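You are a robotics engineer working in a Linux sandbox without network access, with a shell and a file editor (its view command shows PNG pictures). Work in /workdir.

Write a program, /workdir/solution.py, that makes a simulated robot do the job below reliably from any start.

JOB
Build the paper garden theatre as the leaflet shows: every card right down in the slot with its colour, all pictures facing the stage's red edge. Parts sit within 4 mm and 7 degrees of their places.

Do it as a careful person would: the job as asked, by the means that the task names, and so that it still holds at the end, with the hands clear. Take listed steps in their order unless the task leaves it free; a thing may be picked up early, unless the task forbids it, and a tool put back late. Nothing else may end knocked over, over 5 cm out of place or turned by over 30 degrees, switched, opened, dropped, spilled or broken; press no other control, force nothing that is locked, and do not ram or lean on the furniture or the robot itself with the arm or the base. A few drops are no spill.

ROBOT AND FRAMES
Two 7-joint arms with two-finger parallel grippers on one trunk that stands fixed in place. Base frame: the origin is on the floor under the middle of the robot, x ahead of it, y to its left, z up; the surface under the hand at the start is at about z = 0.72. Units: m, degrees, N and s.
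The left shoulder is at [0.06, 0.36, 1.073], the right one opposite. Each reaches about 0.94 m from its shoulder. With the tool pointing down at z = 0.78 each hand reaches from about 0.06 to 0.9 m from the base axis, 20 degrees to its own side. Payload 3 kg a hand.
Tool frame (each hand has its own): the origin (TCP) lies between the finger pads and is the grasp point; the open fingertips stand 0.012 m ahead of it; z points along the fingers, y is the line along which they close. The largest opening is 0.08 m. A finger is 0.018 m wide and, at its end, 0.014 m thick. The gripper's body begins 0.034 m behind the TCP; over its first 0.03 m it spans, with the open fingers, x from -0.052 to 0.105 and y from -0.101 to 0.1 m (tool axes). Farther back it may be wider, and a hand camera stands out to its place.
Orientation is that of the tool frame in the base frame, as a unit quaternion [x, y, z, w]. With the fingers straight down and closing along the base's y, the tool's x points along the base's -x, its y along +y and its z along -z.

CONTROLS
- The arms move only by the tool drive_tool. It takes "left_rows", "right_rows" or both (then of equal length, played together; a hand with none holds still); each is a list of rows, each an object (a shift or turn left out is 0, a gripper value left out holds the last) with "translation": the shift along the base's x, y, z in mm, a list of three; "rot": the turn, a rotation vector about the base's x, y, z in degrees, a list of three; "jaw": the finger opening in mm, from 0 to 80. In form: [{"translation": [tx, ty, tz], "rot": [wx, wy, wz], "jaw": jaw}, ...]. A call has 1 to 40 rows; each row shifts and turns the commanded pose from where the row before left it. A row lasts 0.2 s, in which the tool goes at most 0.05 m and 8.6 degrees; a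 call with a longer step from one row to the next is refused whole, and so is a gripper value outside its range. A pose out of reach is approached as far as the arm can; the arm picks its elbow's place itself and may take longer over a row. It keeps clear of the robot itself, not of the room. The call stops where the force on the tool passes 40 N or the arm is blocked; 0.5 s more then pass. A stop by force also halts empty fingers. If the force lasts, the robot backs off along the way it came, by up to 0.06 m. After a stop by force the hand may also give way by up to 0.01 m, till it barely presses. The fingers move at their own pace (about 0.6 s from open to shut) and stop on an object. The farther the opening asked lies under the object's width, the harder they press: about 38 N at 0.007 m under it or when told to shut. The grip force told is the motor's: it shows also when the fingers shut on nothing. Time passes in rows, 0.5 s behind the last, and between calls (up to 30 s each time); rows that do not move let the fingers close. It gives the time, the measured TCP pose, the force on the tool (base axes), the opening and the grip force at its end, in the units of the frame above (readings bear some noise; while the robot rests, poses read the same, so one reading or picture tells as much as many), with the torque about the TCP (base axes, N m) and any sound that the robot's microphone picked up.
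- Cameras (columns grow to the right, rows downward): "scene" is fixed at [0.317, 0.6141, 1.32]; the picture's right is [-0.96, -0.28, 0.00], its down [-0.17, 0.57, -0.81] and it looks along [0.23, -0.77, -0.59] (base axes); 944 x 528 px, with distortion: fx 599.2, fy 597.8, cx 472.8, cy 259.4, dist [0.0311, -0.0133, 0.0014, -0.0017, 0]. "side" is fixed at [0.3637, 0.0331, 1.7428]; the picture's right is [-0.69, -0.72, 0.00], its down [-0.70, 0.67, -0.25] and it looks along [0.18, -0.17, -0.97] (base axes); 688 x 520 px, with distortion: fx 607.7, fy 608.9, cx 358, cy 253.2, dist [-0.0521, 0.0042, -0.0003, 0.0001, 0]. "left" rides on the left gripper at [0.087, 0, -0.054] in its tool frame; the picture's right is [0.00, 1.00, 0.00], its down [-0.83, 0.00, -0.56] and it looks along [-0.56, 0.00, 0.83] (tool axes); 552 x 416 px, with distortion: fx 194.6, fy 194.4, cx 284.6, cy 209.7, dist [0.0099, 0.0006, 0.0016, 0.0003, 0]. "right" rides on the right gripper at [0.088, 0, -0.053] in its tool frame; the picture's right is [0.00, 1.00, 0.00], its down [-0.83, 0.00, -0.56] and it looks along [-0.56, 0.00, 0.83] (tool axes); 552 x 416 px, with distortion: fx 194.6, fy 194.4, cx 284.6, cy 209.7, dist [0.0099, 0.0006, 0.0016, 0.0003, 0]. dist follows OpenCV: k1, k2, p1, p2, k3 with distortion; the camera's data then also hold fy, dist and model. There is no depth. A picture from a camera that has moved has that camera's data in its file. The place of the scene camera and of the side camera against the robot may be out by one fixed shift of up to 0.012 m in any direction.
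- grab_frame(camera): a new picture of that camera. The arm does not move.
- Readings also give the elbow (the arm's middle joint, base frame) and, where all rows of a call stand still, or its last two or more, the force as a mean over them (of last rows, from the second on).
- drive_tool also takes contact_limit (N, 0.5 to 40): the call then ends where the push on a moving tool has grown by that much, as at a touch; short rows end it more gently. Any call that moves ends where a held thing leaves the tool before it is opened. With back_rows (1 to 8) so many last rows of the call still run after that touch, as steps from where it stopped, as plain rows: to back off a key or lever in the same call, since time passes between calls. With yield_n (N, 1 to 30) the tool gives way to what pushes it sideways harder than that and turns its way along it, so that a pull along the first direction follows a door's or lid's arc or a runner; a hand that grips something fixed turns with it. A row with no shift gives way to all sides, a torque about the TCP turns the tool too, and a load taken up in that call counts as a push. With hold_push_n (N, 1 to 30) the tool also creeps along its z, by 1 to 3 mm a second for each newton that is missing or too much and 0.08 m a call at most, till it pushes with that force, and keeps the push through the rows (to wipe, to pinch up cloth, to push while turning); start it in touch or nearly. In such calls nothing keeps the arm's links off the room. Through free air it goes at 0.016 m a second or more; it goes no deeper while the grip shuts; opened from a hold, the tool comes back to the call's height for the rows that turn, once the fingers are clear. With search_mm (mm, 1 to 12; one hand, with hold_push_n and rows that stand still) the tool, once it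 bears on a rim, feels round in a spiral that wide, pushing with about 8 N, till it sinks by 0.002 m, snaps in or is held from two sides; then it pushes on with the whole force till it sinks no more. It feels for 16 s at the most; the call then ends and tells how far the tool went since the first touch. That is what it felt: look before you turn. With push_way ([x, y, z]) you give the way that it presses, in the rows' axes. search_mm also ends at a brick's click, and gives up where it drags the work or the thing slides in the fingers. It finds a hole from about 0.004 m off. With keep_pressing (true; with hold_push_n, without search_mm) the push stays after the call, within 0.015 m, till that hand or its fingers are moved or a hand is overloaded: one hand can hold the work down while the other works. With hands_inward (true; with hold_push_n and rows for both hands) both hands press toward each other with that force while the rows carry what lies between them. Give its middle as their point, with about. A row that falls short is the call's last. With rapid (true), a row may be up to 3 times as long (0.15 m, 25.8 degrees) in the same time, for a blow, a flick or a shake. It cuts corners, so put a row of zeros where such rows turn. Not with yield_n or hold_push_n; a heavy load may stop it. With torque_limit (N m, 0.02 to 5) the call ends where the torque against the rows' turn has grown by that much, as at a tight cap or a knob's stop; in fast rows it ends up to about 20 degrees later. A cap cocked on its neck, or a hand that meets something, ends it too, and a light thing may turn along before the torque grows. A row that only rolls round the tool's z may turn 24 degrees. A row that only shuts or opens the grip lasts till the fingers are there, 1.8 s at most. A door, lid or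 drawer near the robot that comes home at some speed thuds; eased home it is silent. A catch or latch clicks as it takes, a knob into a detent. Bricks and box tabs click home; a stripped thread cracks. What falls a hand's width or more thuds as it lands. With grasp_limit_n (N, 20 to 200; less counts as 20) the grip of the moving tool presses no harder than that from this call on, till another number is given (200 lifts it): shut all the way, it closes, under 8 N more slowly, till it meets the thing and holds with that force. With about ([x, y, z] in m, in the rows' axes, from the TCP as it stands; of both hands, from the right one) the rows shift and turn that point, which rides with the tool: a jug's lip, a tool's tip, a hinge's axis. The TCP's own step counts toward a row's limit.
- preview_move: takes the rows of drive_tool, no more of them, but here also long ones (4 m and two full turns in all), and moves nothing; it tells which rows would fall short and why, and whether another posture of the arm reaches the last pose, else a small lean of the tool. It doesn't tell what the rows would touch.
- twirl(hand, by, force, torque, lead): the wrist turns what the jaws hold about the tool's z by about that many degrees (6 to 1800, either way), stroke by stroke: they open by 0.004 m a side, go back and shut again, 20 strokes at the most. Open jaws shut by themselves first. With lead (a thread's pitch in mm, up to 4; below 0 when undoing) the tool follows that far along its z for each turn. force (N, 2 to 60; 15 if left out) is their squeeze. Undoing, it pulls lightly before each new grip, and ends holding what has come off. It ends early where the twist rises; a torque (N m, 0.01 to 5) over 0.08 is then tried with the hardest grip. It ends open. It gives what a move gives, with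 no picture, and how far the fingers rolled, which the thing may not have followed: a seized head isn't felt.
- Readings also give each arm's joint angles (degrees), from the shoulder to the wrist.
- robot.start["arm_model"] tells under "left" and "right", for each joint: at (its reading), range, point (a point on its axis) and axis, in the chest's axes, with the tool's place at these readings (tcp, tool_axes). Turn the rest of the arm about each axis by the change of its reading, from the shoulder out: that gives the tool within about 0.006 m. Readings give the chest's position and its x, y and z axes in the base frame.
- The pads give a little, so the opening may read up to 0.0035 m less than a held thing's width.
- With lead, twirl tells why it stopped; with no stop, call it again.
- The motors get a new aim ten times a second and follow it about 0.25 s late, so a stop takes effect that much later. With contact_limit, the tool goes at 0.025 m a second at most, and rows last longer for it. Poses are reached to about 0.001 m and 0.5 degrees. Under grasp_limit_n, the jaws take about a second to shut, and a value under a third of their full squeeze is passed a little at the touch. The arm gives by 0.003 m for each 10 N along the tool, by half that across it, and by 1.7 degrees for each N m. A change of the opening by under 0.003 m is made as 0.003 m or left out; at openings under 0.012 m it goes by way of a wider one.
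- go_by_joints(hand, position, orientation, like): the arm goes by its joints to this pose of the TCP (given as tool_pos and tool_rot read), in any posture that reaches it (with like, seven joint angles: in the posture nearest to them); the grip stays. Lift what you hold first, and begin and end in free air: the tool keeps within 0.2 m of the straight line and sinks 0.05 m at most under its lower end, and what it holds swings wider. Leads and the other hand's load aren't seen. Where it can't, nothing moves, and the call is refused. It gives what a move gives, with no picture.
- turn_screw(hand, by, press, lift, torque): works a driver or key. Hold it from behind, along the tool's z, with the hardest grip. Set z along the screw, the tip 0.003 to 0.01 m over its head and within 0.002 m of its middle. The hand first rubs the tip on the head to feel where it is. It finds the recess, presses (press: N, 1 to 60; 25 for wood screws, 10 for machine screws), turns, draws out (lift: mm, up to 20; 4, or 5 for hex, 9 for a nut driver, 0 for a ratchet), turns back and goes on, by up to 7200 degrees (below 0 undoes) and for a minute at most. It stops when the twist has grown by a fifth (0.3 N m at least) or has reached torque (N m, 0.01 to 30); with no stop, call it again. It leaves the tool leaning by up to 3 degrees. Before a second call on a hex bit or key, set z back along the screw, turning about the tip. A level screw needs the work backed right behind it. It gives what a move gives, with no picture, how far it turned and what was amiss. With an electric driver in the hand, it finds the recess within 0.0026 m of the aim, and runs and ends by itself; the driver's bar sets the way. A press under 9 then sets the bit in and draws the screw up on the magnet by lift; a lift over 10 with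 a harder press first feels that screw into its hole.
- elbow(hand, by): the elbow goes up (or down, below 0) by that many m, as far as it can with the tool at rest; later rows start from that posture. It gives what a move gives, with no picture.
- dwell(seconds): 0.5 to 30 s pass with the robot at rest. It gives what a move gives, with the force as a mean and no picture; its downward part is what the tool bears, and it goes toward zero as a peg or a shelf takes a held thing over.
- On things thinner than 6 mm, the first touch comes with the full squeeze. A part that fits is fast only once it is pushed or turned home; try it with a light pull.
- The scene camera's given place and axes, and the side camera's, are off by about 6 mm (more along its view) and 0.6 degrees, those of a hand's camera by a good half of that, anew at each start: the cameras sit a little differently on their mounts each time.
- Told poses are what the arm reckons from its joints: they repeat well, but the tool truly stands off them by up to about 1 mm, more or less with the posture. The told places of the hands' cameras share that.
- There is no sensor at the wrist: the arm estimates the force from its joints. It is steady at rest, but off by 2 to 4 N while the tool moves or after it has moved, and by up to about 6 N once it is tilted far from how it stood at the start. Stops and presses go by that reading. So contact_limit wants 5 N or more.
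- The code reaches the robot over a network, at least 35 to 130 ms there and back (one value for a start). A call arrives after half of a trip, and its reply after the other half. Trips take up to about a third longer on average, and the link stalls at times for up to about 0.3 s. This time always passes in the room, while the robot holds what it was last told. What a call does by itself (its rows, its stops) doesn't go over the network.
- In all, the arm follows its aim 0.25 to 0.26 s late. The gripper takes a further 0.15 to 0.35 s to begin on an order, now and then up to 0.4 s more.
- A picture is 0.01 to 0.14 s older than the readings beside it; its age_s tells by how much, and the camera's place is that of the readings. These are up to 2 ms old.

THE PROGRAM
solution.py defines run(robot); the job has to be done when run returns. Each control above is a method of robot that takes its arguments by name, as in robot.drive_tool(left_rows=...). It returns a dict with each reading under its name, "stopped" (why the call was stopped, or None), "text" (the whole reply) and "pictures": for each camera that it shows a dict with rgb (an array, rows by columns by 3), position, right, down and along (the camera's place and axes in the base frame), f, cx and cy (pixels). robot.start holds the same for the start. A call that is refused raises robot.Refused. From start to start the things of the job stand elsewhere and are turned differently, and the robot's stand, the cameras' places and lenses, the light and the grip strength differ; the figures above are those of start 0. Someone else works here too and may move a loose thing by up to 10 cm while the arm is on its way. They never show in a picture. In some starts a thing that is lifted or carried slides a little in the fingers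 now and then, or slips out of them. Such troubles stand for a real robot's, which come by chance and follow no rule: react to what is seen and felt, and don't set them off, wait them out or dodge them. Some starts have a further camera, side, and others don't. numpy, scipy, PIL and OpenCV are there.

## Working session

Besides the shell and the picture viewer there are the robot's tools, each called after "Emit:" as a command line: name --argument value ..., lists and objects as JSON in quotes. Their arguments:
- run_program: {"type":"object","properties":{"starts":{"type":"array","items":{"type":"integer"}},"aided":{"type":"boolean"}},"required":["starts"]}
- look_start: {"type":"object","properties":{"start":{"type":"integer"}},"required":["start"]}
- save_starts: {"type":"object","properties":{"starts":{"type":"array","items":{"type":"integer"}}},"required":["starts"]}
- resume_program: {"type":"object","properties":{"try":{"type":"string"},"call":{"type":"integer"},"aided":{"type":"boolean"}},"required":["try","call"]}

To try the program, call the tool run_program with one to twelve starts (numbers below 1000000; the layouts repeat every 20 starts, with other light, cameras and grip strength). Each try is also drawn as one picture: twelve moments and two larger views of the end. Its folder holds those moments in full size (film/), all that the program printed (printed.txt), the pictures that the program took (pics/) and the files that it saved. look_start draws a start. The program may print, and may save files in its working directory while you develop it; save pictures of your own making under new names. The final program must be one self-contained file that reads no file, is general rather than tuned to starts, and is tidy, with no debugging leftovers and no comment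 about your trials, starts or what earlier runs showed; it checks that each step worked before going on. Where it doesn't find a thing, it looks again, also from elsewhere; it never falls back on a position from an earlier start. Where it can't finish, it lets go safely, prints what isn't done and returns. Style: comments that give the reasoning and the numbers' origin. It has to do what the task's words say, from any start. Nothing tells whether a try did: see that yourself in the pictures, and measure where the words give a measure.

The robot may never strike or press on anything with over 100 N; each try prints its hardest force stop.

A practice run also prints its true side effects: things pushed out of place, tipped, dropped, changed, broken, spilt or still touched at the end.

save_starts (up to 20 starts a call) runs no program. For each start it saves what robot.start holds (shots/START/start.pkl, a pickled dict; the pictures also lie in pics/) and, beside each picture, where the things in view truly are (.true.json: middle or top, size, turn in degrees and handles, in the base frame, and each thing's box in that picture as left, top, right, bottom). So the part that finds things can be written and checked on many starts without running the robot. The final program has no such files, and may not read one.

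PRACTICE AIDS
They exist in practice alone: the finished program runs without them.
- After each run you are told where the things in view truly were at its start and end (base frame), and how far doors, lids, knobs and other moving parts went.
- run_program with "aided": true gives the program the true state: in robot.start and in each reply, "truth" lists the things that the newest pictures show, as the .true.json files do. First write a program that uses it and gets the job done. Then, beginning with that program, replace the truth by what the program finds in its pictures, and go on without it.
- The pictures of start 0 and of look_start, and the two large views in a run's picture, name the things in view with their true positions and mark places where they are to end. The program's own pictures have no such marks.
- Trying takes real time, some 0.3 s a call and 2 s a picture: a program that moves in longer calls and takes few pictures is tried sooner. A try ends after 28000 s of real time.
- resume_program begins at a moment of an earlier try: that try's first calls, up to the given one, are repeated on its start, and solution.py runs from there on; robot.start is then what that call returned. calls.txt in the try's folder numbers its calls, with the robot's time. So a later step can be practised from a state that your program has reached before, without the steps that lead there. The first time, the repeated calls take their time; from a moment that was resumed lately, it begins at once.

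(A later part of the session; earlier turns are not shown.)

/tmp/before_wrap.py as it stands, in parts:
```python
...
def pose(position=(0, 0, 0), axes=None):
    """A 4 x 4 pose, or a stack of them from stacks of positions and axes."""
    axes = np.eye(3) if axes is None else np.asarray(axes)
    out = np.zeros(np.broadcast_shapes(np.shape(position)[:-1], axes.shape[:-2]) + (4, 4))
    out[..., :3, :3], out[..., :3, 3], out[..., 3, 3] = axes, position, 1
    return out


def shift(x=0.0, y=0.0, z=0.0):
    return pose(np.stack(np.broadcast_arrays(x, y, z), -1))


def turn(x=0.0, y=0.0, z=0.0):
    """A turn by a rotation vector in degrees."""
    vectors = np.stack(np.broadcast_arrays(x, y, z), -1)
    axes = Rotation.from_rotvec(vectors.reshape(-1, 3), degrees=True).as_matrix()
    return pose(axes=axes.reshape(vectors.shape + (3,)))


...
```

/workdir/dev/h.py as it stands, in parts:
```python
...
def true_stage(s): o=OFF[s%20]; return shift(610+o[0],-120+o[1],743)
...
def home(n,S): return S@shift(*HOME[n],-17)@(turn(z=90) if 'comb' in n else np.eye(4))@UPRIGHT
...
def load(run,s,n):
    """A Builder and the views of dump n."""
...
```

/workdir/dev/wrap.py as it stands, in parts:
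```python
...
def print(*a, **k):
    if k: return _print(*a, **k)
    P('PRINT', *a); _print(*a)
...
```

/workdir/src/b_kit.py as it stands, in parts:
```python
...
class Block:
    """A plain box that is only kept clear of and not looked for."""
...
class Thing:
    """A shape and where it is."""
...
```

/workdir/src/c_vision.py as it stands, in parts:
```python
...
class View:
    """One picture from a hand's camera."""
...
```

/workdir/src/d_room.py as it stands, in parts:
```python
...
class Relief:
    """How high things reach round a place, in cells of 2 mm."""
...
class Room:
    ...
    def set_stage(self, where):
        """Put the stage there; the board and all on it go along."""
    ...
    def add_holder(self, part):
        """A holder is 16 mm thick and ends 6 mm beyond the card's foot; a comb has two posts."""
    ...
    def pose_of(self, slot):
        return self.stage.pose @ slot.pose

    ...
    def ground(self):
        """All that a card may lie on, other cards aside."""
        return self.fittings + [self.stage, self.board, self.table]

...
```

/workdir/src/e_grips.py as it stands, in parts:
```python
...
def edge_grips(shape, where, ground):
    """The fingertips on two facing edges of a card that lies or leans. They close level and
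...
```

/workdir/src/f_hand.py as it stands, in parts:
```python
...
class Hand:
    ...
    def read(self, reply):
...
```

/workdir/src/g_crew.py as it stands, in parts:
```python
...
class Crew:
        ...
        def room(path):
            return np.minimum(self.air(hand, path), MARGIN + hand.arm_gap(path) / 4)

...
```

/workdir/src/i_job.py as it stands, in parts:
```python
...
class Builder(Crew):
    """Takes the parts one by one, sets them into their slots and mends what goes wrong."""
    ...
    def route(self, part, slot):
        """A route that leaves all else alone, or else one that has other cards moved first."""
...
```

```bash
cd /workdir; cat dev/t26.py; cat dev/t26s.py; sed -n 135,215p src/b_kit.py
```

```text
exec(open('dev/h.py').read())
# replay of real hunts: every spot dump whose part was in reach of the centre
import re
jobs=[]
for d in sorted(glob.glob('runs/02[3-6]_*')):
    prev=None
    for l in open(d+'/log.txt'):
        if 'slipped out' in l and 'PRINT' in l: prev=l
        m=re.search(r'spot (\d+) ([a-z ]+) \[',l)
        if m and prev: jobs.append((int(d[5:8]),int(d.split('start')[1]),int(m[1]),l)); prev=None
for k,(run,s,n,l) in enumerate(jobs):
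    if k%2!=int(sys.argv[1]): continue
    B,views,part,D=load(run,s,n); part.last=D['last']; t=time.time()
    views=[v.without(B.room.kit(part),[B.room.leaflet],float(sys.argv[2])) for v in B.screen(views,part)]
    h,m=B.room.spot_fallen(part,D['centre'],views); sh=part.shape
    T=[t for t in D['truth'] if part.name.split()[-1] in t['name']]
    best=best_apart(sh,h,m,4,sh.span/3); ms=merit(sh,best,views)
    off=[round(min([norm(1000*np.array(t['centre'])-place(b,sh.middle)) for t in T] or [-1])) for b in best]
    print(run,s,n,part.name,'off',off,ms.round(2),'tilt',round(arccos(best[0][2,1])),l[l.find('tilt'):][:8].strip(),'was',re.search(r'\[(\d\.\d+)',l)[1],f't{time.time()-t:.0f}',flush=True)
import sys,re,numpy as np
for l in sys.stdin:
    m=re.search(r'off \[(.*?)\] \[(.*?)\]',l)
    if not m or 'comb' in l or 'sign' in l: continue
    o=np.array(m[1].split(','),float); s=np.array(m[2].split(),float)
    t=s[o<11].max(initial=0); f=s[o>25].max(initial=0)
    if t-f<0.15 or t<0.5: print(l[:100].rstrip())
        """Distance of points from the solid."""
        return np.maximum(self.outside(points), np.maximum(self.faces[0] - points[..., 2],
                                                           points[..., 2] - self.faces[1]))

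    def inner_points(self, spacing, margin):
        points = grid(*(np.arange(a + spacing / 2, b, spacing) for a, b in zip(self.low, self.high)))
        return points[self.outside(points) < -margin]

    def edge_points(self, spacing):
        """Points and directions of the cut edge and of printed lines, which of them are
        printed, and the way that a card's cut wall faces there."""
        walks = [along_edge(ring, spacing) for ring in self.rings + self.lines]
        points, ways = (np.vstack(a) for a in zip(*walks))
        printed = np.concatenate([np.full(len(w[0]), i >= len(self.rings)) for i, w in enumerate(walks)])
        walls = np.c_[ways[:, 1], -ways[:, 0]]
        walls *= np.sign(self.outside(points + walls) - self.outside(points - walls))[:, None]
        # The foot of a thick plate is blurred by its shadow.
        return points, ways, printed, walls * ~printed[:, None] * (np.ptp(self.faces) <= CARD)


def figure(*paint):
    """A small card: its painted figure on a 16 mm tab with shoulders."""
    foot = mirrored([(6.8, 0), (8, 2), (8, TAB), (10, TAB), (10, TAB + 3)])
    return Shape([foot], paint=paint, border=1.5)


def flower(*head):
    stalk = [box(-1.9, 1.9, 12, 40), oval(-6.1, 24.6, 9.3, 4, -56), oval(6.1, 26.2, 9.9, 4, 56)]
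    return figure((LEAF, stalk), *head)


def wide_card(colour, window=None, paint=()):
    """A 144 x 113 mm card on a 120 mm tab, with two notches on top for the combs."""
    outline = mirrored([(58.5, 0), (60, 2.5), (60, TAB), (72, TAB), (72, 113)])
    cuts = [notch(x, 113, -8, 7) for x in (-56, 56)]
    if window:
        half, top = window
        cuts.append(np.vstack([[(-half, 20), (half, 20)], oval(0, 62, half, top - 62, end=180)]))
    return Shape([outline], cuts, paint, colour=colour)


def comb():
    """A strip with five notches below for the wide cards, and one on top at each end."""
    cuts = [notch(x, 0, 11, 12) for x in range(-60, 61, 30)] + [notch(x, 32, -8, 7) for x in (-69, 69)]
    return Shape([box(-76, 76, 0, 32)], cuts, colour=(125, 62, 62), back=(125, 62, 62))


class Block:
    """A plain box that is only kept clear of and not looked for."""

    def __init__(self, x0, x1, y0, y1, z0, z1):
        self.low, self.high, self.faces = np.array([x0, y0]), np.array([x1, y1]), (z0, z1)
        first, last = np.array([x0, y0, z0]), np.array([x1, y1, z1])
        self.middle, self.half = (first + last) / 2, (last - first) / 2
        self.radius = norm(self.half)
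        self.skin = np.vstack([grid(*(np.linspace(a, b, min(2 + int((b - a) / 8), 20) if i == edge else 2)
                                      for i, (a, b) in enumerate(zip(first, last))))
                               for edge in range(3)])
        self.wires = [at_level(box(x0, x1, y0, y1), z) for z in (z0, (z0 + z1) / 2, z1)] + [
            at_level(box(x0, x1, z0, z1), y)[:, [0, 2, 1]] for y in (y0, y1)]

    def outside(self, points):
        return (np.abs(points[..., :2] - self.middle[:2]) - self.half[:2]).max(-1)

    def gap(self, points):
        beyond = np.abs(points - self.middle) - self.half
        return norm(np.maximum(beyond, 0)) + np.minimum(beyond.max(-1), 0)


# A card that stands on the stage's top with its picture toward the red edge.
UPRIGHT = pose(axes=[[0, 0, -1], [-1, 0, 0], [0, 1, 0]])


class Thing:
    """A shape and where it is."""

    def __init__(self, name, shape, where=None):
        self.name, self.shape, self.pose = name, shape, where


# A place for a part in the stage's frame, and how far the part sinks into it.
```

```bash
cd /workdir; cat src/f_hand.py
```

```text
# ---------------------------------------------------------------------------
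# The arms
# ---------------------------------------------------------------------------

UP = np.array([0.0, 0.0, 1.0])
DOWN = turn(y=180)   # fingers straight down, camera toward the robot


class Trouble(Exception):
    """A step didn't work. The job looks again and goes on from what it sees."""


class NoWay(Trouble):
    """A hand can't get to where it is wanted, and stands safely short of it."""


class NoGrip(NoWay):
    """There is no grip that gets a part from where it is into its slot."""


def pointing(yaw, pitch=0.0):
    """Fingers down; a pitch above 0 leans them away from the camera's side."""
    return turn(z=yaw) @ turn(y=-np.asarray(pitch)) @ DOWN


def glides(start, goal):
    """Closely spaced poses from start to goal, for each way that the hand can spin."""
    leans, yaws = [], []
    for tool in (start, goal):
        leans.append(unit(np.cross(tool[:3, 2], UP)) * arccos(-tool[2, 2]))
        yaws.append(six_of(turn(*-leans[-1]) @ tool @ DOWN)[5])
    short = wrapped(yaws[1] - yaws[0])
    for spin in (short, short - np.copysign(360, short)):
        count = max(distance_between(start, goal) / 6, abs(spin) / 3, norm(leans[1] - leans[0]) / 3)
        share = np.linspace(0, 1, 2 + int(count))
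        yield (pose(start[:3, 3] + np.outer(share, goal[:3, 3] - start[:3, 3]))
               @ turn(*(leans[0] + np.outer(share, leans[1] - leans[0])).T)
               @ pointing(yaws[0] + share * spin))


class Hand:
    """One arm with its gripper and camera."""

    def __init__(self, robot, name):
        self.robot, self.name, self.side = robot, name, 1 if name == "left" else -1
        self.model = robot.start["arm_model"][name]
        self.chest = pose(1000 * np.array(robot.start["chest position"]),
                          np.transpose(robot.start["chest axes"]))
        self.shoulder = place(self.chest, 1000 * np.array(self.model["point"][0]))
        self.other = None
        self.failures = []                          # poses at which a step went wrong
        self.part = self.grip = self.width = None   # what it holds, and the tool's pose on it
        self.read(robot.start)
        view = View(robot.start["pictures"][name], self.tool)
        self.mount = view.told_mount
        self.eye = inverse(self.tool) @ view.pose   # the camera in the tool's frame
        self.white = np.zeros(2, np.float32)
        # Beside its own shoulder and high up, it is out of the other arm's way.
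        self.rest = shift(420, 450 * self.side, 1070) @ DOWN

    def read(self, reply):
        self.tool = pose(1000 * np.array(reply[self.name + "_tool_pos"]),
                         Rotation.from_quat(reply[self.name + "_tool_rot"]).as_matrix())
        self.jaw = 1000 * reply[self.name + "_grip_width"]
        self.force = np.array(reply[self.name + "_wrist_force"])
        self.elbow = 1000 * np.array(reply[self.name + "_elbow"])
        self.joints = np.array(reply[self.name + "_joint angles"])
        if self.part:
            self.part.pose = self.tool @ inverse(self.grip)

    def solids(self):
        return gripper(self.tool, self.jaw)

    def usage(self, tools):
        """How near these poses are to the arm's limits with the elbow straight up: 0 while
        it is easy, and 1 a little short of a limit.

        From the arm's model: upper arm 326.6 mm, forearm 392.8 mm with its axis 12.1
        degrees off that line, then 88 mm aside and 207 mm along the tool to the TCP.
        """
        z = tools[..., :3, 2]
        flange = tools[..., :3, 3] - 207 * z - self.shoulder
        forearm, level = unit(flange), unit(np.cross(UP, flange))
        for _ in range(3):
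            # The wrist's hinge is square to the tool; the elbow swings to keep it near level.
            hinge = unit(np.cross(forearm, z) + 0.6 * (level - z * dot(level, z)[..., None]))
            outward = np.cross(z, hinge)
            wrist = flange - 88 * outward
            stretch, way = norm(wrist), unit(wrist)
            corner = arccos((392.8 ** 2 + stretch ** 2 - 326.6 ** 2) / (2 * 392.8 * stretch))
            droop = np.radians(12.1 + corner)
            forearm = way * np.cos(droop)[..., None] - unit(np.cross(way, level)) * np.sin(droop)[..., None]
        # The wrist bends back to -33 degrees; the last joint turns 164 degrees either way.
        bend = np.degrees(np.arctan2(dot(forearm, outward), dot(forearm, z)))
        twist = np.degrees(np.arctan2(dot(tools[..., :3, 1], outward), -dot(tools[..., :3, 0], outward)))
        twist = np.abs(wrapped(twist - 45 * self.side))
        return np.stack([(10 - bend) / 25, (stretch - 670) / 43, (340 - stretch) / 60,
                         (twist - 110) / 44, (340 - tools[..., 0, 3]) / 50], -1).clip(0)

    def strain(self, tools):
        """How awkward these poses are; infinite out of reach. A straight wrist counts
        most, since it may flip over."""
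        used, across = self.usage(tools), np.maximum(-self.side * tools[..., 1, 3] - 50, 0)
        costs = used ** 2 @ (2, 1, 1, 1, 1) + arccos(-tools[..., 2, 2]) / 40 + across / 150
        return np.where(used.max(-1) > 1, np.inf, costs)

    def is_wound_up(self):
        """Whether a joint is at its end, or the wrist has flipped over."""
        low, high = np.transpose(self.model["range"])
        return (min((self.joints - low).min(), (high - self.joints).min()) < 3
                or abs(self.joints[4]) > 110 and self.joints[5] < 15)

    def unwinding(self):
        """The tool's way as the joints go back to an easy posture, high up. The wrist is
        bent well before it turns back, so that the robot has to follow that turn."""
        joints, easy = self.joints.copy(), np.array([10 * self.side, -25, 0, 145, 0, 55, 0])
        if abs(joints[0]) > 90:   # the same arm, with the shoulder's joints half a turn round
            joints[:3] = wrapped(joints[:3] * (1, -1, 1) + (180, 0, 180))
        bent = np.where([1, 1, 1, 1, 0, 1, 0], easy, joints)
        changes = np.r_[np.linspace(joints, bent, 60), np.linspace(bent, easy, 60)] - self.model["at"]
        path = self.chest
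        for point, axis, change in zip(1000 * np.array(self.model["point"]), self.model["axis"], changes.T):
            path = path @ pose(point) @ turn(*np.outer(axis, change)) @ pose(-point)
        return path @ pose(1000 * np.array(self.model["tcp"]), np.transpose(self.model["tool_axes"]))

    def forearm(self, tools):
        """Points along the forearm, from the wrist toward a raised elbow."""
        wrist = place(tools, (0, 0, -207))[..., None, :]
        elbow = self.shoulder + 0.3 * (wrist - self.shoulder) + 270 * UP
        return wrist + np.array([[0], [0.3], [0.6]]) * (elbow - wrist)

    def arm_gap(self, tools):
        """By how much the forearms stay over 220 mm apart; nearer, the robot holds back."""
        apart = norm(self.forearm(tools)[..., None, :] - self.other.forearm(self.other.tool))
        return apart.min((-1, -2)) - 220

    def order(self, control, **arguments):
        """Call a control and take in its readings; tells why it was stopped, if it was."""
        try:
            reply = control(**arguments)
        except self.robot.Refused as refusal:
            raise Trouble(f"a move was refused: {refusal}")
        self.read(reply)
        self.other.read(reply)
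        for hand in (self, self.other):
            if hand.part and (hand.jaw < 0.4 * hand.width or "left the tool" in (reply["stopped"] or "")):
                part, hand.part = hand.part, None
                part.last = part.slipped = part.pose
                part.pose = None
                raise Trouble(f"the {part.name} slipped out of the {hand.name} hand")
        return reply["stopped"]

    def drive(self, rows, **options):
        return self.order(self.robot.drive_tool, **{self.name + "_rows": rows}, **options)

    def tuck_elbow(self):
        """Turns of the hand swing the elbow aside, where it could meet a wall. Raising
        it would flip a wrist that is nearly straight, so then it gets more leeway."""
        aside = unit(np.cross(UP, place(self.tool, (0, 0, -207)) - self.shoulder))
        if abs(dot(self.elbow - self.shoulder, aside)) > (210 if self.usage(self.tool)[0] else 130):
            self.order(self.robot.elbow, hand=self.name, by=0.25)

    def follow(self, path, pace=40.0, jaw=None, still=0, **options):
        """Go along poses at some mm and at most 6 degrees a row; tells why it stopped short."""
        count = max(distance_between(path[1:], path[:-1]).sum() / pace,
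                    angle_between(path[1:], path[:-1]).sum() / 6)
        marks = np.linspace(0, len(path) - 1, 2 + int(count))
        index = np.minimum(marks.astype(int), len(path) - 2)
        poses = path[index] @ step(six_of(inverse(path[index]) @ path[index + 1]) * (marks - index)[:, None])
        rows = [{"translation": (b - a)[:3, 3].tolist(), "rot": six_of(b @ inverse(a))[3:].tolist()}
                for a, b in zip(poses, poses[1:])] + [{}] * still
        if jaw is not None:
            rows[0]["jaw"] = jaw
        for first in range(0, len(rows), 40):
            stopped = self.drive(rows[first:first + 40], **options)
            if stopped:
                return stopped
        return None

    def move(self, goal, **options):
        """Go straight to a pose near by."""
        return self.follow(next(glides(self.tool, goal)), **options)

    def feel(self, goal, limit=6.5, pace=2.0):
        """Creep to a pose; tells whether something was touched before it."""
        return bool(self.move(goal, pace=pace, contact_limit=limit))

    def set_jaw(self, jaw, **options):
        # The jolt of the first touch may halt the fingers; they go on when told again.
        for _ in range(3):
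            if not self.drive([{"jaw": jaw}], **options):
                return

    def shut(self, width):
        """Close on a card, the last bit from near by so as not to jolt it. Edge to edge it
        gets the lightest grip that there is."""
        self.set_jaw(width + 2.5, grasp_limit_n=200)
        self.set_jaw(0, grasp_limit_n=20 if width > CARD else 200)

    def view(self):
        view = View(self.robot.grab_frame(camera=self.name)["pictures"][self.name], self.tool)
        view.pose, view.white = view.anchor @ self.mount, self.white
        view.fixed = self.solids()[:-1] + self.other.solids()
        return view
```

```bash
cd /workdir; cat src/g_crew.py
```

```text
# ---------------------------------------------------------------------------
# Moving about and looking
# ---------------------------------------------------------------------------

MARGIN = 12.0     # air round a hand and its load on the way
SAG = 12.0        # more of it under the load, which may hang lower than it was taken
STANDOFF = 55.0   # from here the fingers come straight in
# Seen from near by, a part has a merit of 0.6 to 1.2 and clutter less; from afar they overlap.
LIKELY, SURE, PLAIN = 0.35, 0.5, 0.7
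# Edges agree by chance up to 0.25, so it takes more than that to believe in a move.
STAYED, MOVED = 0.25, 0.33


def cheapest(costs, extra, count=1):
    """The cheapest options and their totals. The slow extra cost is worked out only
    for as many as may still win by a clear step."""
    order = np.argsort(costs)[:np.isfinite(costs).sum()]
    totals = np.full(len(costs), np.inf)
    for batch in np.split(order, 60 * np.arange(1, 60) ** 2):
        if not len(batch) or (totals < costs[batch[0]] + 0.25).sum() >= count:
            break
        totals[batch] = costs[batch] + extra(batch)
    best = np.argsort(totals)[:min(count, np.isfinite(totals).sum())]
    return best, totals[best]


class Crew:
    """Both hands in the room: they get about in it and measure what is there."""

    def __init__(self, robot):
        self.room = Room()
        self.hands = [Hand(robot, name) for name in ("right", "left")]
        self.hands[0].other, self.hands[1].other = self.hands[::-1]

    def holder_of(self, part):
        return next((hand for hand in self.hands if hand.part is part), None)

    def obstacles(self, hand):
        """All that a hand has to keep clear of, with the places where a lost part may be."""
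        if self.room.stage.pose is None:
            return hand.other.solids()
        things = self.room.kit(hand.part) + self.room.furniture + hand.other.solids()
        for part in self.room.parts:
            if part.pose is None and part.last is not None:
                # A fallen part may stand anywhere near, so keep above its height there.
                zone = Block(-150, 150, -150, 150, -STAGE_HEIGHT, part.shape.span - TAB)
                x, y, _ = place(part.last, part.shape.middle)
                things.append(Thing("doubt", zone, shift(x, y, self.room.stage.pose[2, 3])))
        # One that hasn't been seen yet may stand anywhere on the board.
        unseen = [part.shape.high[1] for part in self.room.parts if part.pose is None and part.last is None]
        if unseen:
            things.append(Thing("doubt", Block(*BOARD_X, *BOARD_Y, 0, max(unseen)),
                                self.room.stage.pose @ shift(z=-STAGE_HEIGHT)))
        return things

    def air(self, hand, tools, things=None, sag=SAG):
        """The room round a hand and its load at each of these poses."""
        movers = gripper(tools, hand.jaw)
        if hand.part:
            movers += [Thing("load", hand.part.shape, shift(z=-z) @ tools @ inverse(hand.grip))
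                       for z in {0, sag}]
        return gaps(movers, self.obstacles(hand) if things is None else things, MARGIN)

    def way(self, hand, goal):
        """Legs to a pose: straight if that is free, else up, across and down, and if need
        be by way of the open space over the board's front."""
        def free(path, need, things=None):
            return (hand.usage(path).max() < limit and hand.arm_gap(path).min() >= min(apart - 5, 0)
                    and self.air(hand, path, things).min() >= need)

        def across(first, last):
            return next((path for path in glides(first, last) if free(path, MARGIN)), None)

        def first_whole(ways):
            return next((legs for legs in ways if all(leg is not None for leg in legs)), None)

        start = hand.tool
        limit, apart = max(1.12, hand.usage(start).max() + 0.05), hand.arm_gap(np.array([start, goal])).min()
        snug = min(self.air(hand, goal[None])[0], 3.0) - 0.5
        rises, falls, tried = [start[None]], [goal[None]], None
        for level in min(start[2, 3], goal[2, 3]) + np.arange(0, 400, 10):
            rise = next(glides(start, shift(z=level - start[2, 3]) @ start))
            fall = next(glides(shift(z=level - goal[2, 3]) @ goal, goal))
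            # Straight up is the way out of anywhere, unless the other hand is there.
            if level > start[2, 3] and free(rise, 2.0, hand.other.solids()):
                rises.append(rise)
            if level > goal[2, 3] and free(fall, snug):
                falls.append(fall)
            if tried != len(rises) + len(falls):
                tried, middle = len(rises) + len(falls), across(rises[-1][-1], falls[-1][0])
                if middle is not None:
                    return [rises[-1], middle, falls[-1]]
        spots = place(self.room.stage.pose if self.room.stage.pose is not None else hand.rest,
                      grid([-130, -230], hand.side * np.array([0, 150, 300]), [180, 260]))
        for spot, like in itertools.product(spots, (start, goal)):
            via = pose(spot, like[:3, :3])
            there = first_whole([rise, across(rise[-1], via)] for rise in rises[::-4])
            onward = there and first_whole([across(via, fall[0]), fall] for fall in falls[::-4])
            if onward:
                return there + onward
        raise NoWay(f"the {hand.name} hand has no free way")

    def glide(self, hand, path, **options):
        """Follow a path through the air, and back off if something is met."""
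        before = hand.force
        stopped = hand.follow(path, 25.0 if hand.part else 40.0, **options)
        # The board slides at 15 N, long before the robot would stop by itself.
        if stopped or norm(hand.force - before) > 11:
            passed = np.argmin(distance_between(path, hand.tool) + angle_between(path, hand.tool))
            hand.move(path[max(passed - 5, 0)], pace=12.0)
            raise Trouble(f"the {hand.name} hand met something on its way")

    def draw_back(self, hand):
        """Get out of a tight spot, as beside the other hand, by a short straight move."""
        def room(path):
            return np.minimum(self.air(hand, path), MARGIN + hand.arm_gap(path) / 4)

        ways = unit(grid(*[[0, -1, 1]] * 3))
        paths = [np.linspace(hand.tool, pose(70 * way) @ hand.tool, 20) for way in ways]
        now, limit = room(hand.tool[None])[0], max(1.12, hand.usage(hand.tool).max() + 0.05)
        gains = [room(path).mean() if room(path).min() > now - 1 and hand.usage(path).max() < limit
                 else -np.inf for path in paths]
        if max(gains) > now + 0.5:
            self.glide(hand, paths[np.argmax(gains)])

    def go(self, hand, goal):
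        """Go the free way to a pose; tells whether the arm got there."""
        try:
            paths = self.way(hand, goal)
        except NoWay:
            self.draw_back(hand)
            paths = self.way(hand, goal)
        legs = []
        for path in paths:
            # After each eighth of a turn the elbow is seen to.
            turned = angle_between(path[1:], path[:-1]).sum()
            cuts = np.linspace(0, len(path) - 1, 2 + int(turned / 50)).astype(int)
            legs += [path[a:b + 1] for a, b in zip(cuts, cuts[1:]) if b > a]
        for path in legs:
            for _ in range(3):
                if distance_between(hand.tool, path[-1]) < 2.5 and angle_between(hand.tool, path[-1]) < 1:
                    break
                # Rows count from the commanded pose, so the start's small error goes along.
                self.glide(hand, path, still=2 * (path is legs[-1]))
                hand.tuck_elbow()
                path = next(glides(hand.tool, path[-1]))
            else:
                return False
        return True

    def unwind(self, hand):
        """Bring the arm back to an easy posture, from as high up as that needs."""
        for _ in range(4):
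            path = hand.unwinding()
            if self.air(hand, path).min() >= MARGIN:
                for first in range(0, len(path) - 1, 20):
                    self.glide(hand, path[first:first + 21])
                return True
            rise = next(glides(hand.tool, shift(z=35) @ hand.tool))
            if self.air(hand, rise, hand.other.solids()).min() < 2:
                break
            self.glide(hand, rise)
        return False

    def travel(self, hand, goal):
        """Go to a pose, by way of an easier posture if the arm has wound itself up."""
        arrived = self.go(hand, goal)
        if hand.is_wound_up() and self.unwind(hand):
            arrived = self.go(hand, goal)
        if not arrived:
            raise NoWay(f"the {hand.name} hand doesn't get there")

    def park(self, hand):
        self.travel(hand, hand.rest)

    def meeting(self, part, hand, grip, other_grip):
        """Where a hand can hold a part out to the other one with ease, low over the free
        front of the board, each pointing toward the other; with what that costs."""
        right, left = (grip, other_grip)[::-hand.side]
        across = unit(right[:3, 2] - left[:3, 2])
        down = unit(right[:3, 2] + left[:3, 2] + 0.01 * np.cross(across, right[:3, 1] + 0.1 * right[:3, 0]))
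        frame = pose((right[:3, 3] + left[:3, 3]) / 2, np.c_[np.cross(down, across), across, -down])
        y, z, yaw, roll, pitch = grid([0, -50, 50], [130, 170, 210, 250], [0, -25, 25], [0, -20, 20],
                                      np.arange(0, 360, 20)).T
        spots = place(self.room.stage.pose, np.c_[0 * y - 125, y, z])
        spots[:, 0] = np.maximum(spots[:, 0], 470)   # nearer, the arms are in each other's way
        poses = pose(spots) @ turn(z=yaw) @ turn(x=roll) @ turn(y=pitch) @ inverse(frame)
        costs = z / 300 + sum(np.maximum(who.strain(poses @ g), who.strain(poses @ g @ shift(z=-STANDOFF)))
                              for who, g in ((hand, grip), (hand.other, other_grip)))

        def cramped(i):
            movers = gripper(poses[i] @ grip, 80) + gripper(poses[i] @ other_grip, 80)
            air = gaps(movers + [Thing("load", part.shape, poses[i])],
                       self.room.kit(part) + self.room.furniture, MARGIN + SAG)
            return np.where(air < MARGIN + SAG, np.inf, 0)

        best, total = cheapest(costs, cramped)
        return (poses[best[0]], total[0]) if len(best) else (None, np.inf)

    def view_from(self, hand, tool):
        self.travel(hand, tool)
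        return hand.view()

    def views_from(self, hand, tools):
        """Views from those of these poses that the hand has the reach and the room for."""
        views = []
        for tool in tools:
            if np.isfinite(hand.strain(tool)) and self.air(hand, tool[None])[0] >= MARGIN:
                with contextlib.suppress(NoWay):
                    views.append(self.view_from(hand, tool))
        return views

    def screen(self, views, target, *more):
        """Mark in the views what other things hide of the target."""
        return [view.cover(view.fixed + self.room.kit(target) + list(more)) for view in views]

    def views_of(self, hand, points, front, like, distance, count, target=None, earlier=()):
        """Views that show most of a flat patch, each from another side than the earlier
        ones, with the hand turned as nearly 'like' a given pose as may be."""
        bearing, slope = np.radians(grid(np.arange(0, 360, 20), np.arange(-45, 76, 15)).T)
        ways = np.c_[np.cos(slope) * np.cos(bearing), np.cos(slope) * np.sin(bearing), np.sin(slope)]
        ways, far = np.tile(ways, (3, 1)), np.repeat([1.0, 1.3, 1.7], len(ways))
        eyes = points.mean(0) + ways * (distance * far)[:, None]
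        clear = open_lines(eyes, points, self.room.kit(target) + self.room.furniture + hand.other.solids())
        turns = np.r_[like[None], pointing(*grid(np.arange(0, 360, 30), [-20, 0, 20, 40]).T)][:, :3, :3]
        tools = pose(eyes[:, None] - turns @ hand.eye[:3, 3], turns)
        # The picture ends 54 degrees to the sides and 47 up; the fingers begin 19 degrees down.
        x, y, z = np.moveaxis(place(inverse(tools @ hand.eye), points), -1, 0)
        shown = (clear[:, None] & (np.abs(x) < 1.15 * z) & (y > -0.85 * z) & (y < 0.22 * z)).mean(-1)
        eye, kind = np.nonzero((shown > 0.2) & (hand.arm_gap(tools) > 0))
        tools, facing = tools[eye, kind], ways[eye] @ front
        worth = shown[eye, kind] ** 2 * (0.2 + np.maximum(facing, -0.8 * facing)) / far[eye]
        costs = hand.strain(tools) / 5 + angle_between(tools, like) / 150 - np.log(worth)
        for view in earlier:
            costs += 2 * (arccos(ways[eye] @ unit(view.pose[:3, 3] - points.mean(0))) < 30)

        def crowded(i):
            """The robot holds back well before its hands touch."""
            return (np.where(self.air(hand, tools[i]) < MARGIN, np.inf, 2)
                    - gaps(gripper(tools[i], hand.jaw)[2:], hand.other.solids()[2:], 80) / 40)

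        views = []
        for _ in range(count + 4):
            best, _ = cheapest(costs, crowded)
            if len(views) == count or not len(best):
                break
            try:
                views.append(self.view_from(hand, tools[best[0]]))
                costs[arccos(ways[eye] @ ways[eye[best[0]]]) < 40] = np.inf
            except NoWay:
                failed = tools[best[0]]
                costs[distance_between(tools, failed) + angle_between(tools, failed) < 120] = np.inf
        if not views:
            raise NoWay(f"the {hand.name} hand finds no place to look from")
        return views

    def look(self, hand, part, where, like, earlier=()):
        """Two close views of a part that is taken to be at 'where'."""
        points = place(where, at_level(part.shape.edges["coarse"][0]))
        return self.views_of(hand, points, where[:3, 2], like, 85 + part.shape.span / 2, 2, part, earlier)

    def measure(self, part, views, guess):
        """The part's pose near a guess, or None where the views don't show it.

        Slots and holders are square to the stage and only let a card lean, and most fallen
        cards lie level. Where the views allow such a pose, it is more exact than a free one.
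        """
        shape, views = part.shape, self.screen(views, part)
        fits, bonuses = [], []
        for start in (guess, climb(shape, [guess] * 4 + [upended(shape, guess)], views, 4.0)[0][0]):
            free = fit(shape, start, views, (5, 5, 5, 5, 5, 5))[0]
            fits.append(free)
            bonuses.append(0.0)
            near = start if start is guess else free
            own = inverse(self.room.stage.pose) @ near
            upward = np.eye(3)[np.abs(own[2, :3]).argmax()]
            level = np.degrees(np.cross(upward * np.sign(upward @ own[2, :3]), own[2, :3]))
            squares = Rotation.from_matrix(own[:3, :3]).inv() * Rotation.create_group("O")
            square = squares[squares.magnitude().argmin()].as_rotvec(degrees=True)
            for change, turns, bonus in ((square, 0 * upward, 0.08), (square, np.eye(3)[0], 0.05),
                                         (level, upward, 0.04)):
                if norm(change) < 6:
                    neat = jiggled(shape, near, np.r_[0, 0, 0, change])
                    neat = climb(shape, [neat] * 2, views, np.r_[2, 2, 2, 2 * turns], (3, 2, 1, 0), 40)[0][0]
                    fits.append(fit(shape, neat, views, np.r_[5, 5, 5, 0.02 + 5 * turns], (3, 3, 3))[0])
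                    bonuses.append(bonus)
        where = fits[np.argmax(merit(shape, np.array(fits), views, 1) + bonuses)]
        # Colour alone proves little: a big card covers much the same patch in many poses.
        stayed = distance_between(where, guess) < 3 and angle_between(where, guess) < 4
        if rate(shape, where[None], views)[0][0] < (STAYED if stayed else MOVED):
            return None
        # Most outlines are the same from behind.
        if face_vote(shape, where, views) < -0.2:
            where = where @ turn(y=180)
        return where if merit(shape, where[None], views, 1)[0] > SURE else None

    def register(self, views, reach=36):
        """Measure the stage anew: the board is loose, and each posture has its own error. Its
        rows repeat every 30 mm, so the search goes at least that far. Tells whether it showed."""
        stage, views = self.room.stage, self.screen(views, self.room.stage)
        shifts = np.arange(-reach, reach + 1, 4)
        x, y, yaw = grid(shifts, shifts, np.arange(-reach // 12, reach // 12 + 1) * 3).T
        hopes = shortlist(stage.shape, [stage.pose @ shift(x, y) @ turn(z=yaw)], views, 4, 5, 15)
        hope = climb(stage.shape, hopes, views, np.array([3, 3, 0, 0, 0, 1.5]), (4, 3, 2, 1), 40)[0][0]
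        near, far = (5, 4, 3, 3), (10, 8, 6, 5, 4, 3, 3)
        fits = np.array([fit(stage.shape, guess, views, (3, 3, 0.5, 0.02, 0.02, 1), reaches)[0]
                         for guess, reaches in ((stage.pose, near), (stage.pose, far), (hope, near))])
        margins = rate(stage.shape, fits, views)[0] - (STAYED, STAYED, MOVED)
        if margins.max() > 0:
            self.room.set_stage(fits[margins.argmax()])
        return margins.max() > 0

    def check_stage(self, hand):
        """Look from high up whether the board has been moved."""
        points = place(self.room.stage.pose, at_level(self.room.stage.shape.spots, 60))
        self.register(self.views_of(hand, points, UP, hand.tool, 220, 2, self.room.stage), 120)

    def find_stage(self):
        """Search the table from high above all that stands on it."""
        shape, hand, views = self.room.stage.shape, self.hands[0], []
        places = shift(*grid(np.arange(380, 900, 6), np.arange(-450, 300, 6), [STAGE_TOP]).T)
        for pair in (((560, -280), (560, -20)), ((660, -150), (460, -150)), ((600, 100), (600, -400))):
            for spot in pair:
                view = self.view_from(hand, shift(*spot, 1060) @ pointing(0, -15))
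                views.append(view.cover(view.fixed))
            spun = (places @ spin for spin in turn(z=np.arange(0, 360, 6)))
            hopes = shortlist(shape, spun, views[-2:], 4, 12, 15)
            hopes, merits = climb(shape, hopes, views, np.array([4, 4, 2, 0, 0, 3]))
            if merits[0] > 0.5:
                self.room.set_stage(hopes[0])
                return
        raise Trouble("the stage is not to be seen")

    def circle_stage(self, hand):
        """Views of the stage with the hand spun and leant, all above the tallest card."""
        spot = place(self.room.stage.pose, (-10, 0, TALLEST + 31))
        outward = unit((spot - hand.shoulder) * (1, 1, 0))
        yaw = np.degrees(np.arctan2(outward[1], outward[0]))
        while dot(spot - hand.shoulder, outward) > 770:   # 40 mm short of full stretch
            spot -= 5 * outward
        tools = [pose(spot - back * outward + up * UP) @ pointing(yaw + spin, pitch)
                 for spin, pitch, back, up in ((-90, 0, 0, 0), (-45, 0, 50, 70), (0, 0, 0, 0), (0, 22, 50, 0),
                                               (0, -25, 70, 20), (45, 0, 50, 70), (90, 0, 0, 0))]
        views = self.views_from(hand, tools)
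        if len(views) < 3:
            raise NoWay(f"the {hand.name} hand can't see the stage from enough sides")
        return views

    def calibrate(self, hand, views):
        """Find the camera's true mount, and its colour cast from the stage's green."""
        stage = self.room.stage
        # The second pass knows better what the fingers hide.
        for _ in range(2):
            hand.mount, where = hand_eye(stage.shape, stage.pose, self.screen(views, stage))
            self.room.set_stage(where)
            for view in views:
                view.pose = view.anchor @ hand.mount
        spots, greens = at_level(stage.shape.spots), []
        for view in views:
            pixels, shows = view.project(place(inverse(view.pose) @ where, spots)[None])
            greens.append(view.chroma.at(pixels)[shows])
        hand.white = np.median(np.vstack(greens), 0) - chroma(LAWN)

    def sweep(self, hand, height, spin):
        """Views over this hand's half of the board."""
        spots = (-260, 170), (-160, 170), (-60, 170), (-60, 320), (-160, 320), (-260, 320)
        eyes = place(self.room.stage.pose, [(x + spin, (y + spin) * hand.side, height) for x, y in spots])
        axes = (self.room.stage.pose @ pointing(-spin * hand.side, 10))[:3, :3]
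        return self.views_from(hand, pose(eyes - axes @ hand.eye[:3, 3], axes))

    def find_standing(self, group, views):
        """Find parts of one kind that stand on the board. The clearest is taken first, so
        that what it hides is known when the next is looked for. Returns the doubtful ones."""
        x, y, yaw = grid(np.arange(*BOARD_X, 5), np.arange(*BOARD_Y, 5), [0, 90]).T
        places = self.room.stage.pose @ shift(x, y, -STAGE_HEIGHT) @ turn(z=yaw) @ UPRIGHT
        hopes = {part: places for part in group if part.pose is None}
        # Wherever a card stands, a holder hides its foot.
        holders = Thing("holders", Block(*BOARD_X, *BOARD_Y, 0, HOLDER + 2),
                        self.room.stage.pose @ shift(z=-STAGE_HEIGHT))
        while hopes:
            views, finds = self.screen(views, None, holders), {}
            for part, poses in hopes.items():
                feet = place(poses, (0, HOLDER / 2, 0))
                poses = poses[np.min([thing.shape.gap(place(inverse(thing.pose), feet))
                                      for thing in self.room.kit()], 0) > 15]
                merits = merit(part.shape, poses, views, 4)
                hopes[part] = poses[np.argsort(-merits)[:2000]]
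                finds[part] = climb(part.shape, best_apart(part.shape, poses, merits, 8, 15), views,
                                    np.array([3, 0.5, 3, 0, 2, 0]), (4, 3, 2, 1, 0, 0), 30)
            part = max(finds, key=lambda part: finds[part][1][0])
            if finds[part][1][0] < LIKELY:
                break
            part.pose = finds[part][0][0]
            del hopes[part]
        # Cards of one kind look much alike, so deal the places out again, all at once.
        found = [part for part in group if part.pose is not None]
        table = np.zeros((len(found), len(found)))
        for row, tenant in zip(table, found):
            self.screen(views, tenant, holders)
            row[:] = [merit(part.shape, tenant.pose[None], views, 1)[0] for part in found]
        deal = linear_sum_assignment(-table)[1]
        for where, index in zip([part.pose for part in found], deal):
            found[index].pose = where
        return [found[index] for row, index in zip(table, deal) if row[index] < PLAIN]

    def confirm(self, parts):
        """Take a close look at parts that may not be where they seem to be."""
        guesses, views = {part: part.pose for part in parts}, []
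        for part in parts:
            part.pose = None
        for part, guess in guesses.items():
            hand = self.nearest_hand(guess[:3, 3])
            with contextlib.suppress(NoWay):
                close = self.look(hand, part, guess, hand.tool)
                part.pose, views = self.measure(part, close, guess), views + close
        return views

    def nearest_hand(self, point):
        """The hand to look at a place with, the other one being out of its way."""
        hand = min(self.hands, key=lambda hand: norm(hand.shoulder - point))
        self.park(hand.other)
        return hand

    def survey(self):
        """Find the stage, calibrate both cameras and find the parts."""
        for hand in self.hands[::-1]:
            self.park(hand)
        self.find_stage()
        for hand in self.hands:
            self.calibrate(hand, self.circle_stage(hand))
            self.park(hand)
        # The big parts are found from high up; then it is safe to go low for the small ones.
        for kinds, height in ((("wide", "comb", "sign"), 217), (("figure",), 142)):
            views = []
            for spins in ((0, 45), (-30, 80)):
                if any(part.pose is None for part in self.room.of_kind(*kinds)):
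                    for hand in self.hands:
                        self.park(hand.other)
                        views += [view for spin in spins for view in self.sweep(hand, height, spin)]
                    views += self.confirm([part for kind in kinds
                                           for part in self.find_standing(self.room.of_kind(kind), views)])
        for part in self.room.cards():
            self.room.add_holder(part)
        for hand in self.hands:
            hand.set_jaw(opening(CARD))
        for part in self.room.parts:
            if part.pose is None:
                self.hunt(part)

    def search_near(self, part, centre, rounds):
        """Look for a fallen part round a place; tells whether it was found."""
        room, shape, hand = self.room, part.shape, self.nearest_hand(centre)
        spots = centre[:2] + grid(*[np.linspace(-1, 1, 7) * (35 + shape.radius)] * 2)
        patch, views = at_level(spots, room.stage.pose[2, 3] + shape.radius / 2), []
        facing, best, found = room.pose_of(part.seat)[:3, 2], SURE, None

        def fresh(views, *more):
            return [view.without(room.kit(part), *more) for view in self.screen(views, part)]

        for _ in range(rounds):
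            # From above for a card that lies, and from before and behind for one that stands.
            for front in (UP, facing + UP / 4, -facing + UP / 4):
                views += self.views_of(hand, patch, front, hand.tool, 130 + shape.span / 2, 2, earlier=views)
            # The leaflet's pictures would lead the search astray, and among so many poses
            # some would win by lying where little can be told.
            poses, merits = room.spot_fallen(part, centre, fresh(views, [room.leaflet], 0.6))
            likely = merits > LIKELY
            for guess in best_apart(shape, poses[likely], merits[likely], 4, shape.span / 3):
                close = self.look(hand, part, guess, hand.tool)
                where = self.measure(part, fresh(views + close), guess)
                # Only views that had no part in the choice can bear it out. If they don't,
                # they keep the next round from making the same choice.
                proof = 0 if where is None else merit(shape, where[None], fresh(close), 1)[0]
                if proof > best:
                    best, found = proof, where
                if best > PLAIN:
                    part.pose = found
                    return True
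                views += close
        part.pose = found
        return found is not None

    def hunt(self, part):
        """Look for a lost part where it was last and where it slipped, then all over the board."""
        traces = [place(where, part.shape.middle) for where in (part.last, part.slipped) if where is not None]
        traces = traces[:1] + [trace for trace in traces[1:] if norm(trace - traces[0]) > 40]
        tiles = place(self.room.stage.pose, grid([-130, 30], np.arange(-320, 321, 160), [0]))
        tiles = sorted(tiles, key=lambda tile: norm(tile - traces[-1]) if traces else 0)
        for centre, rounds in [(trace, 2) for trace in traces] + [(tile, 1) for tile in tiles]:
            with contextlib.suppress(NoWay):
                if self.search_near(part, centre, rounds):
                    return
        raise NoWay(f"the {part.name} is not to be found")
```

```bash
cd /workdir; ls dev | tr '\n' ' '; grep -l "fallen_poses" dev/*.py; cat > dev/st.py <<'E'
exec(open('dev/h.py').read())
def state(s,name):
    """Builder with all parts before 'name' in the stage and the rest in their holders."""
    class R: start=pickle.load(open('/workdir/shots/0/start.pkl','rb'))
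    B=Builder(R); S=true_stage(s); B.room.set_stage(S)
    for p in B.room.parts: p.pose=home(p.name,S); B.room.add_holder(p)
    for p in B.room.parts:
        if p.name==name: break
        p.pose=B.room.pose_of(p.seat)
    for h in B.hands: h.tool=h.rest; h.jaw=15
    return B,p
def PV(f):
    import json
    c=json.load(open(f[:-4]+'.json')); c['rgb']=cv2.imread(f)[...,::-1]
    return View(c,np.eye(4))
E
cat > dev/t50.py <<'E'
exec(open('dev/st.py').read())
B,p=state(565,'lupin'); sh=p.shape
p.pose=shift(659,-223,727.5)@turn(z=-82-10)@pose(-sh.middle)
for yaw in (-82,-90,-98):
    p.pose=shift(659,-223,727.5)@turn(z=yaw)@pose(-sh.middle)
    for cle in (0,1):
        if cle: keep=B.room.fittings[0]; B.room.fittings[0]=Thing('c',Block(-25,5,-86,-80,-17,-7),B.room.stage.pose)
        g=edge_grips(sh,p.pose,Relief(B.room.ground(),p.pose[:3,3]))
        t=time.time()
        try: r=B.route(p,p.seat); print(yaw,cle,len(g.costs),[(h.hand.name,round(h.width,1)) for h in r.holds],[b.name for b in r.blockers],round(time.time()-t,1))
        except Trouble as e: print(yaw,cle,len(g.costs),'none',round(time.time()-t,1))
        if cle: B.room.fittings[0]=keep
print(sh.low,sh.high)
E
python3 dev/t50.py
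```

```text
M0.pkl M7.pkl M7b.pkl M7c.pkl base.py cal0.py cases.pkl cases2.pkl common.py dig.py drop.py e1.py e2.py e3.py e4.py e5.py e6.py ed.py ends.py flat.pkl h.py hunt.py kin.py lean.py lib.py lint.py m1.py m2.py m3.py m4.py m5.py m6.py mk.sh q.pkl salt.py t1.py t10.py t11.py t12.py t13.py t14.py t15.py t16.py t17.py t18.py t19.py t2.py t20.py t21.py t22.py t23.py t24.py t25.py t26.py t26s.py t27.py t28.py t29.py t3.py t30.py t31.py t32.py t33.py t34.py t35.py t36.py t37.py t38.py t39.py t4.py t40.py t41.py t42.py t5.py t6.py t7.py t8.py t9.py v0.py wrap.py dev/hunt.py
-82 0 24 none 19.4
-82 1 34 none 18.7
-90 0 16 none 20.2
-90 1 18 none 18.5
-98 0 42 none 23.8
-98 1 54 none 19.7
[-13.39   0.12] [13.86 63.38]
```

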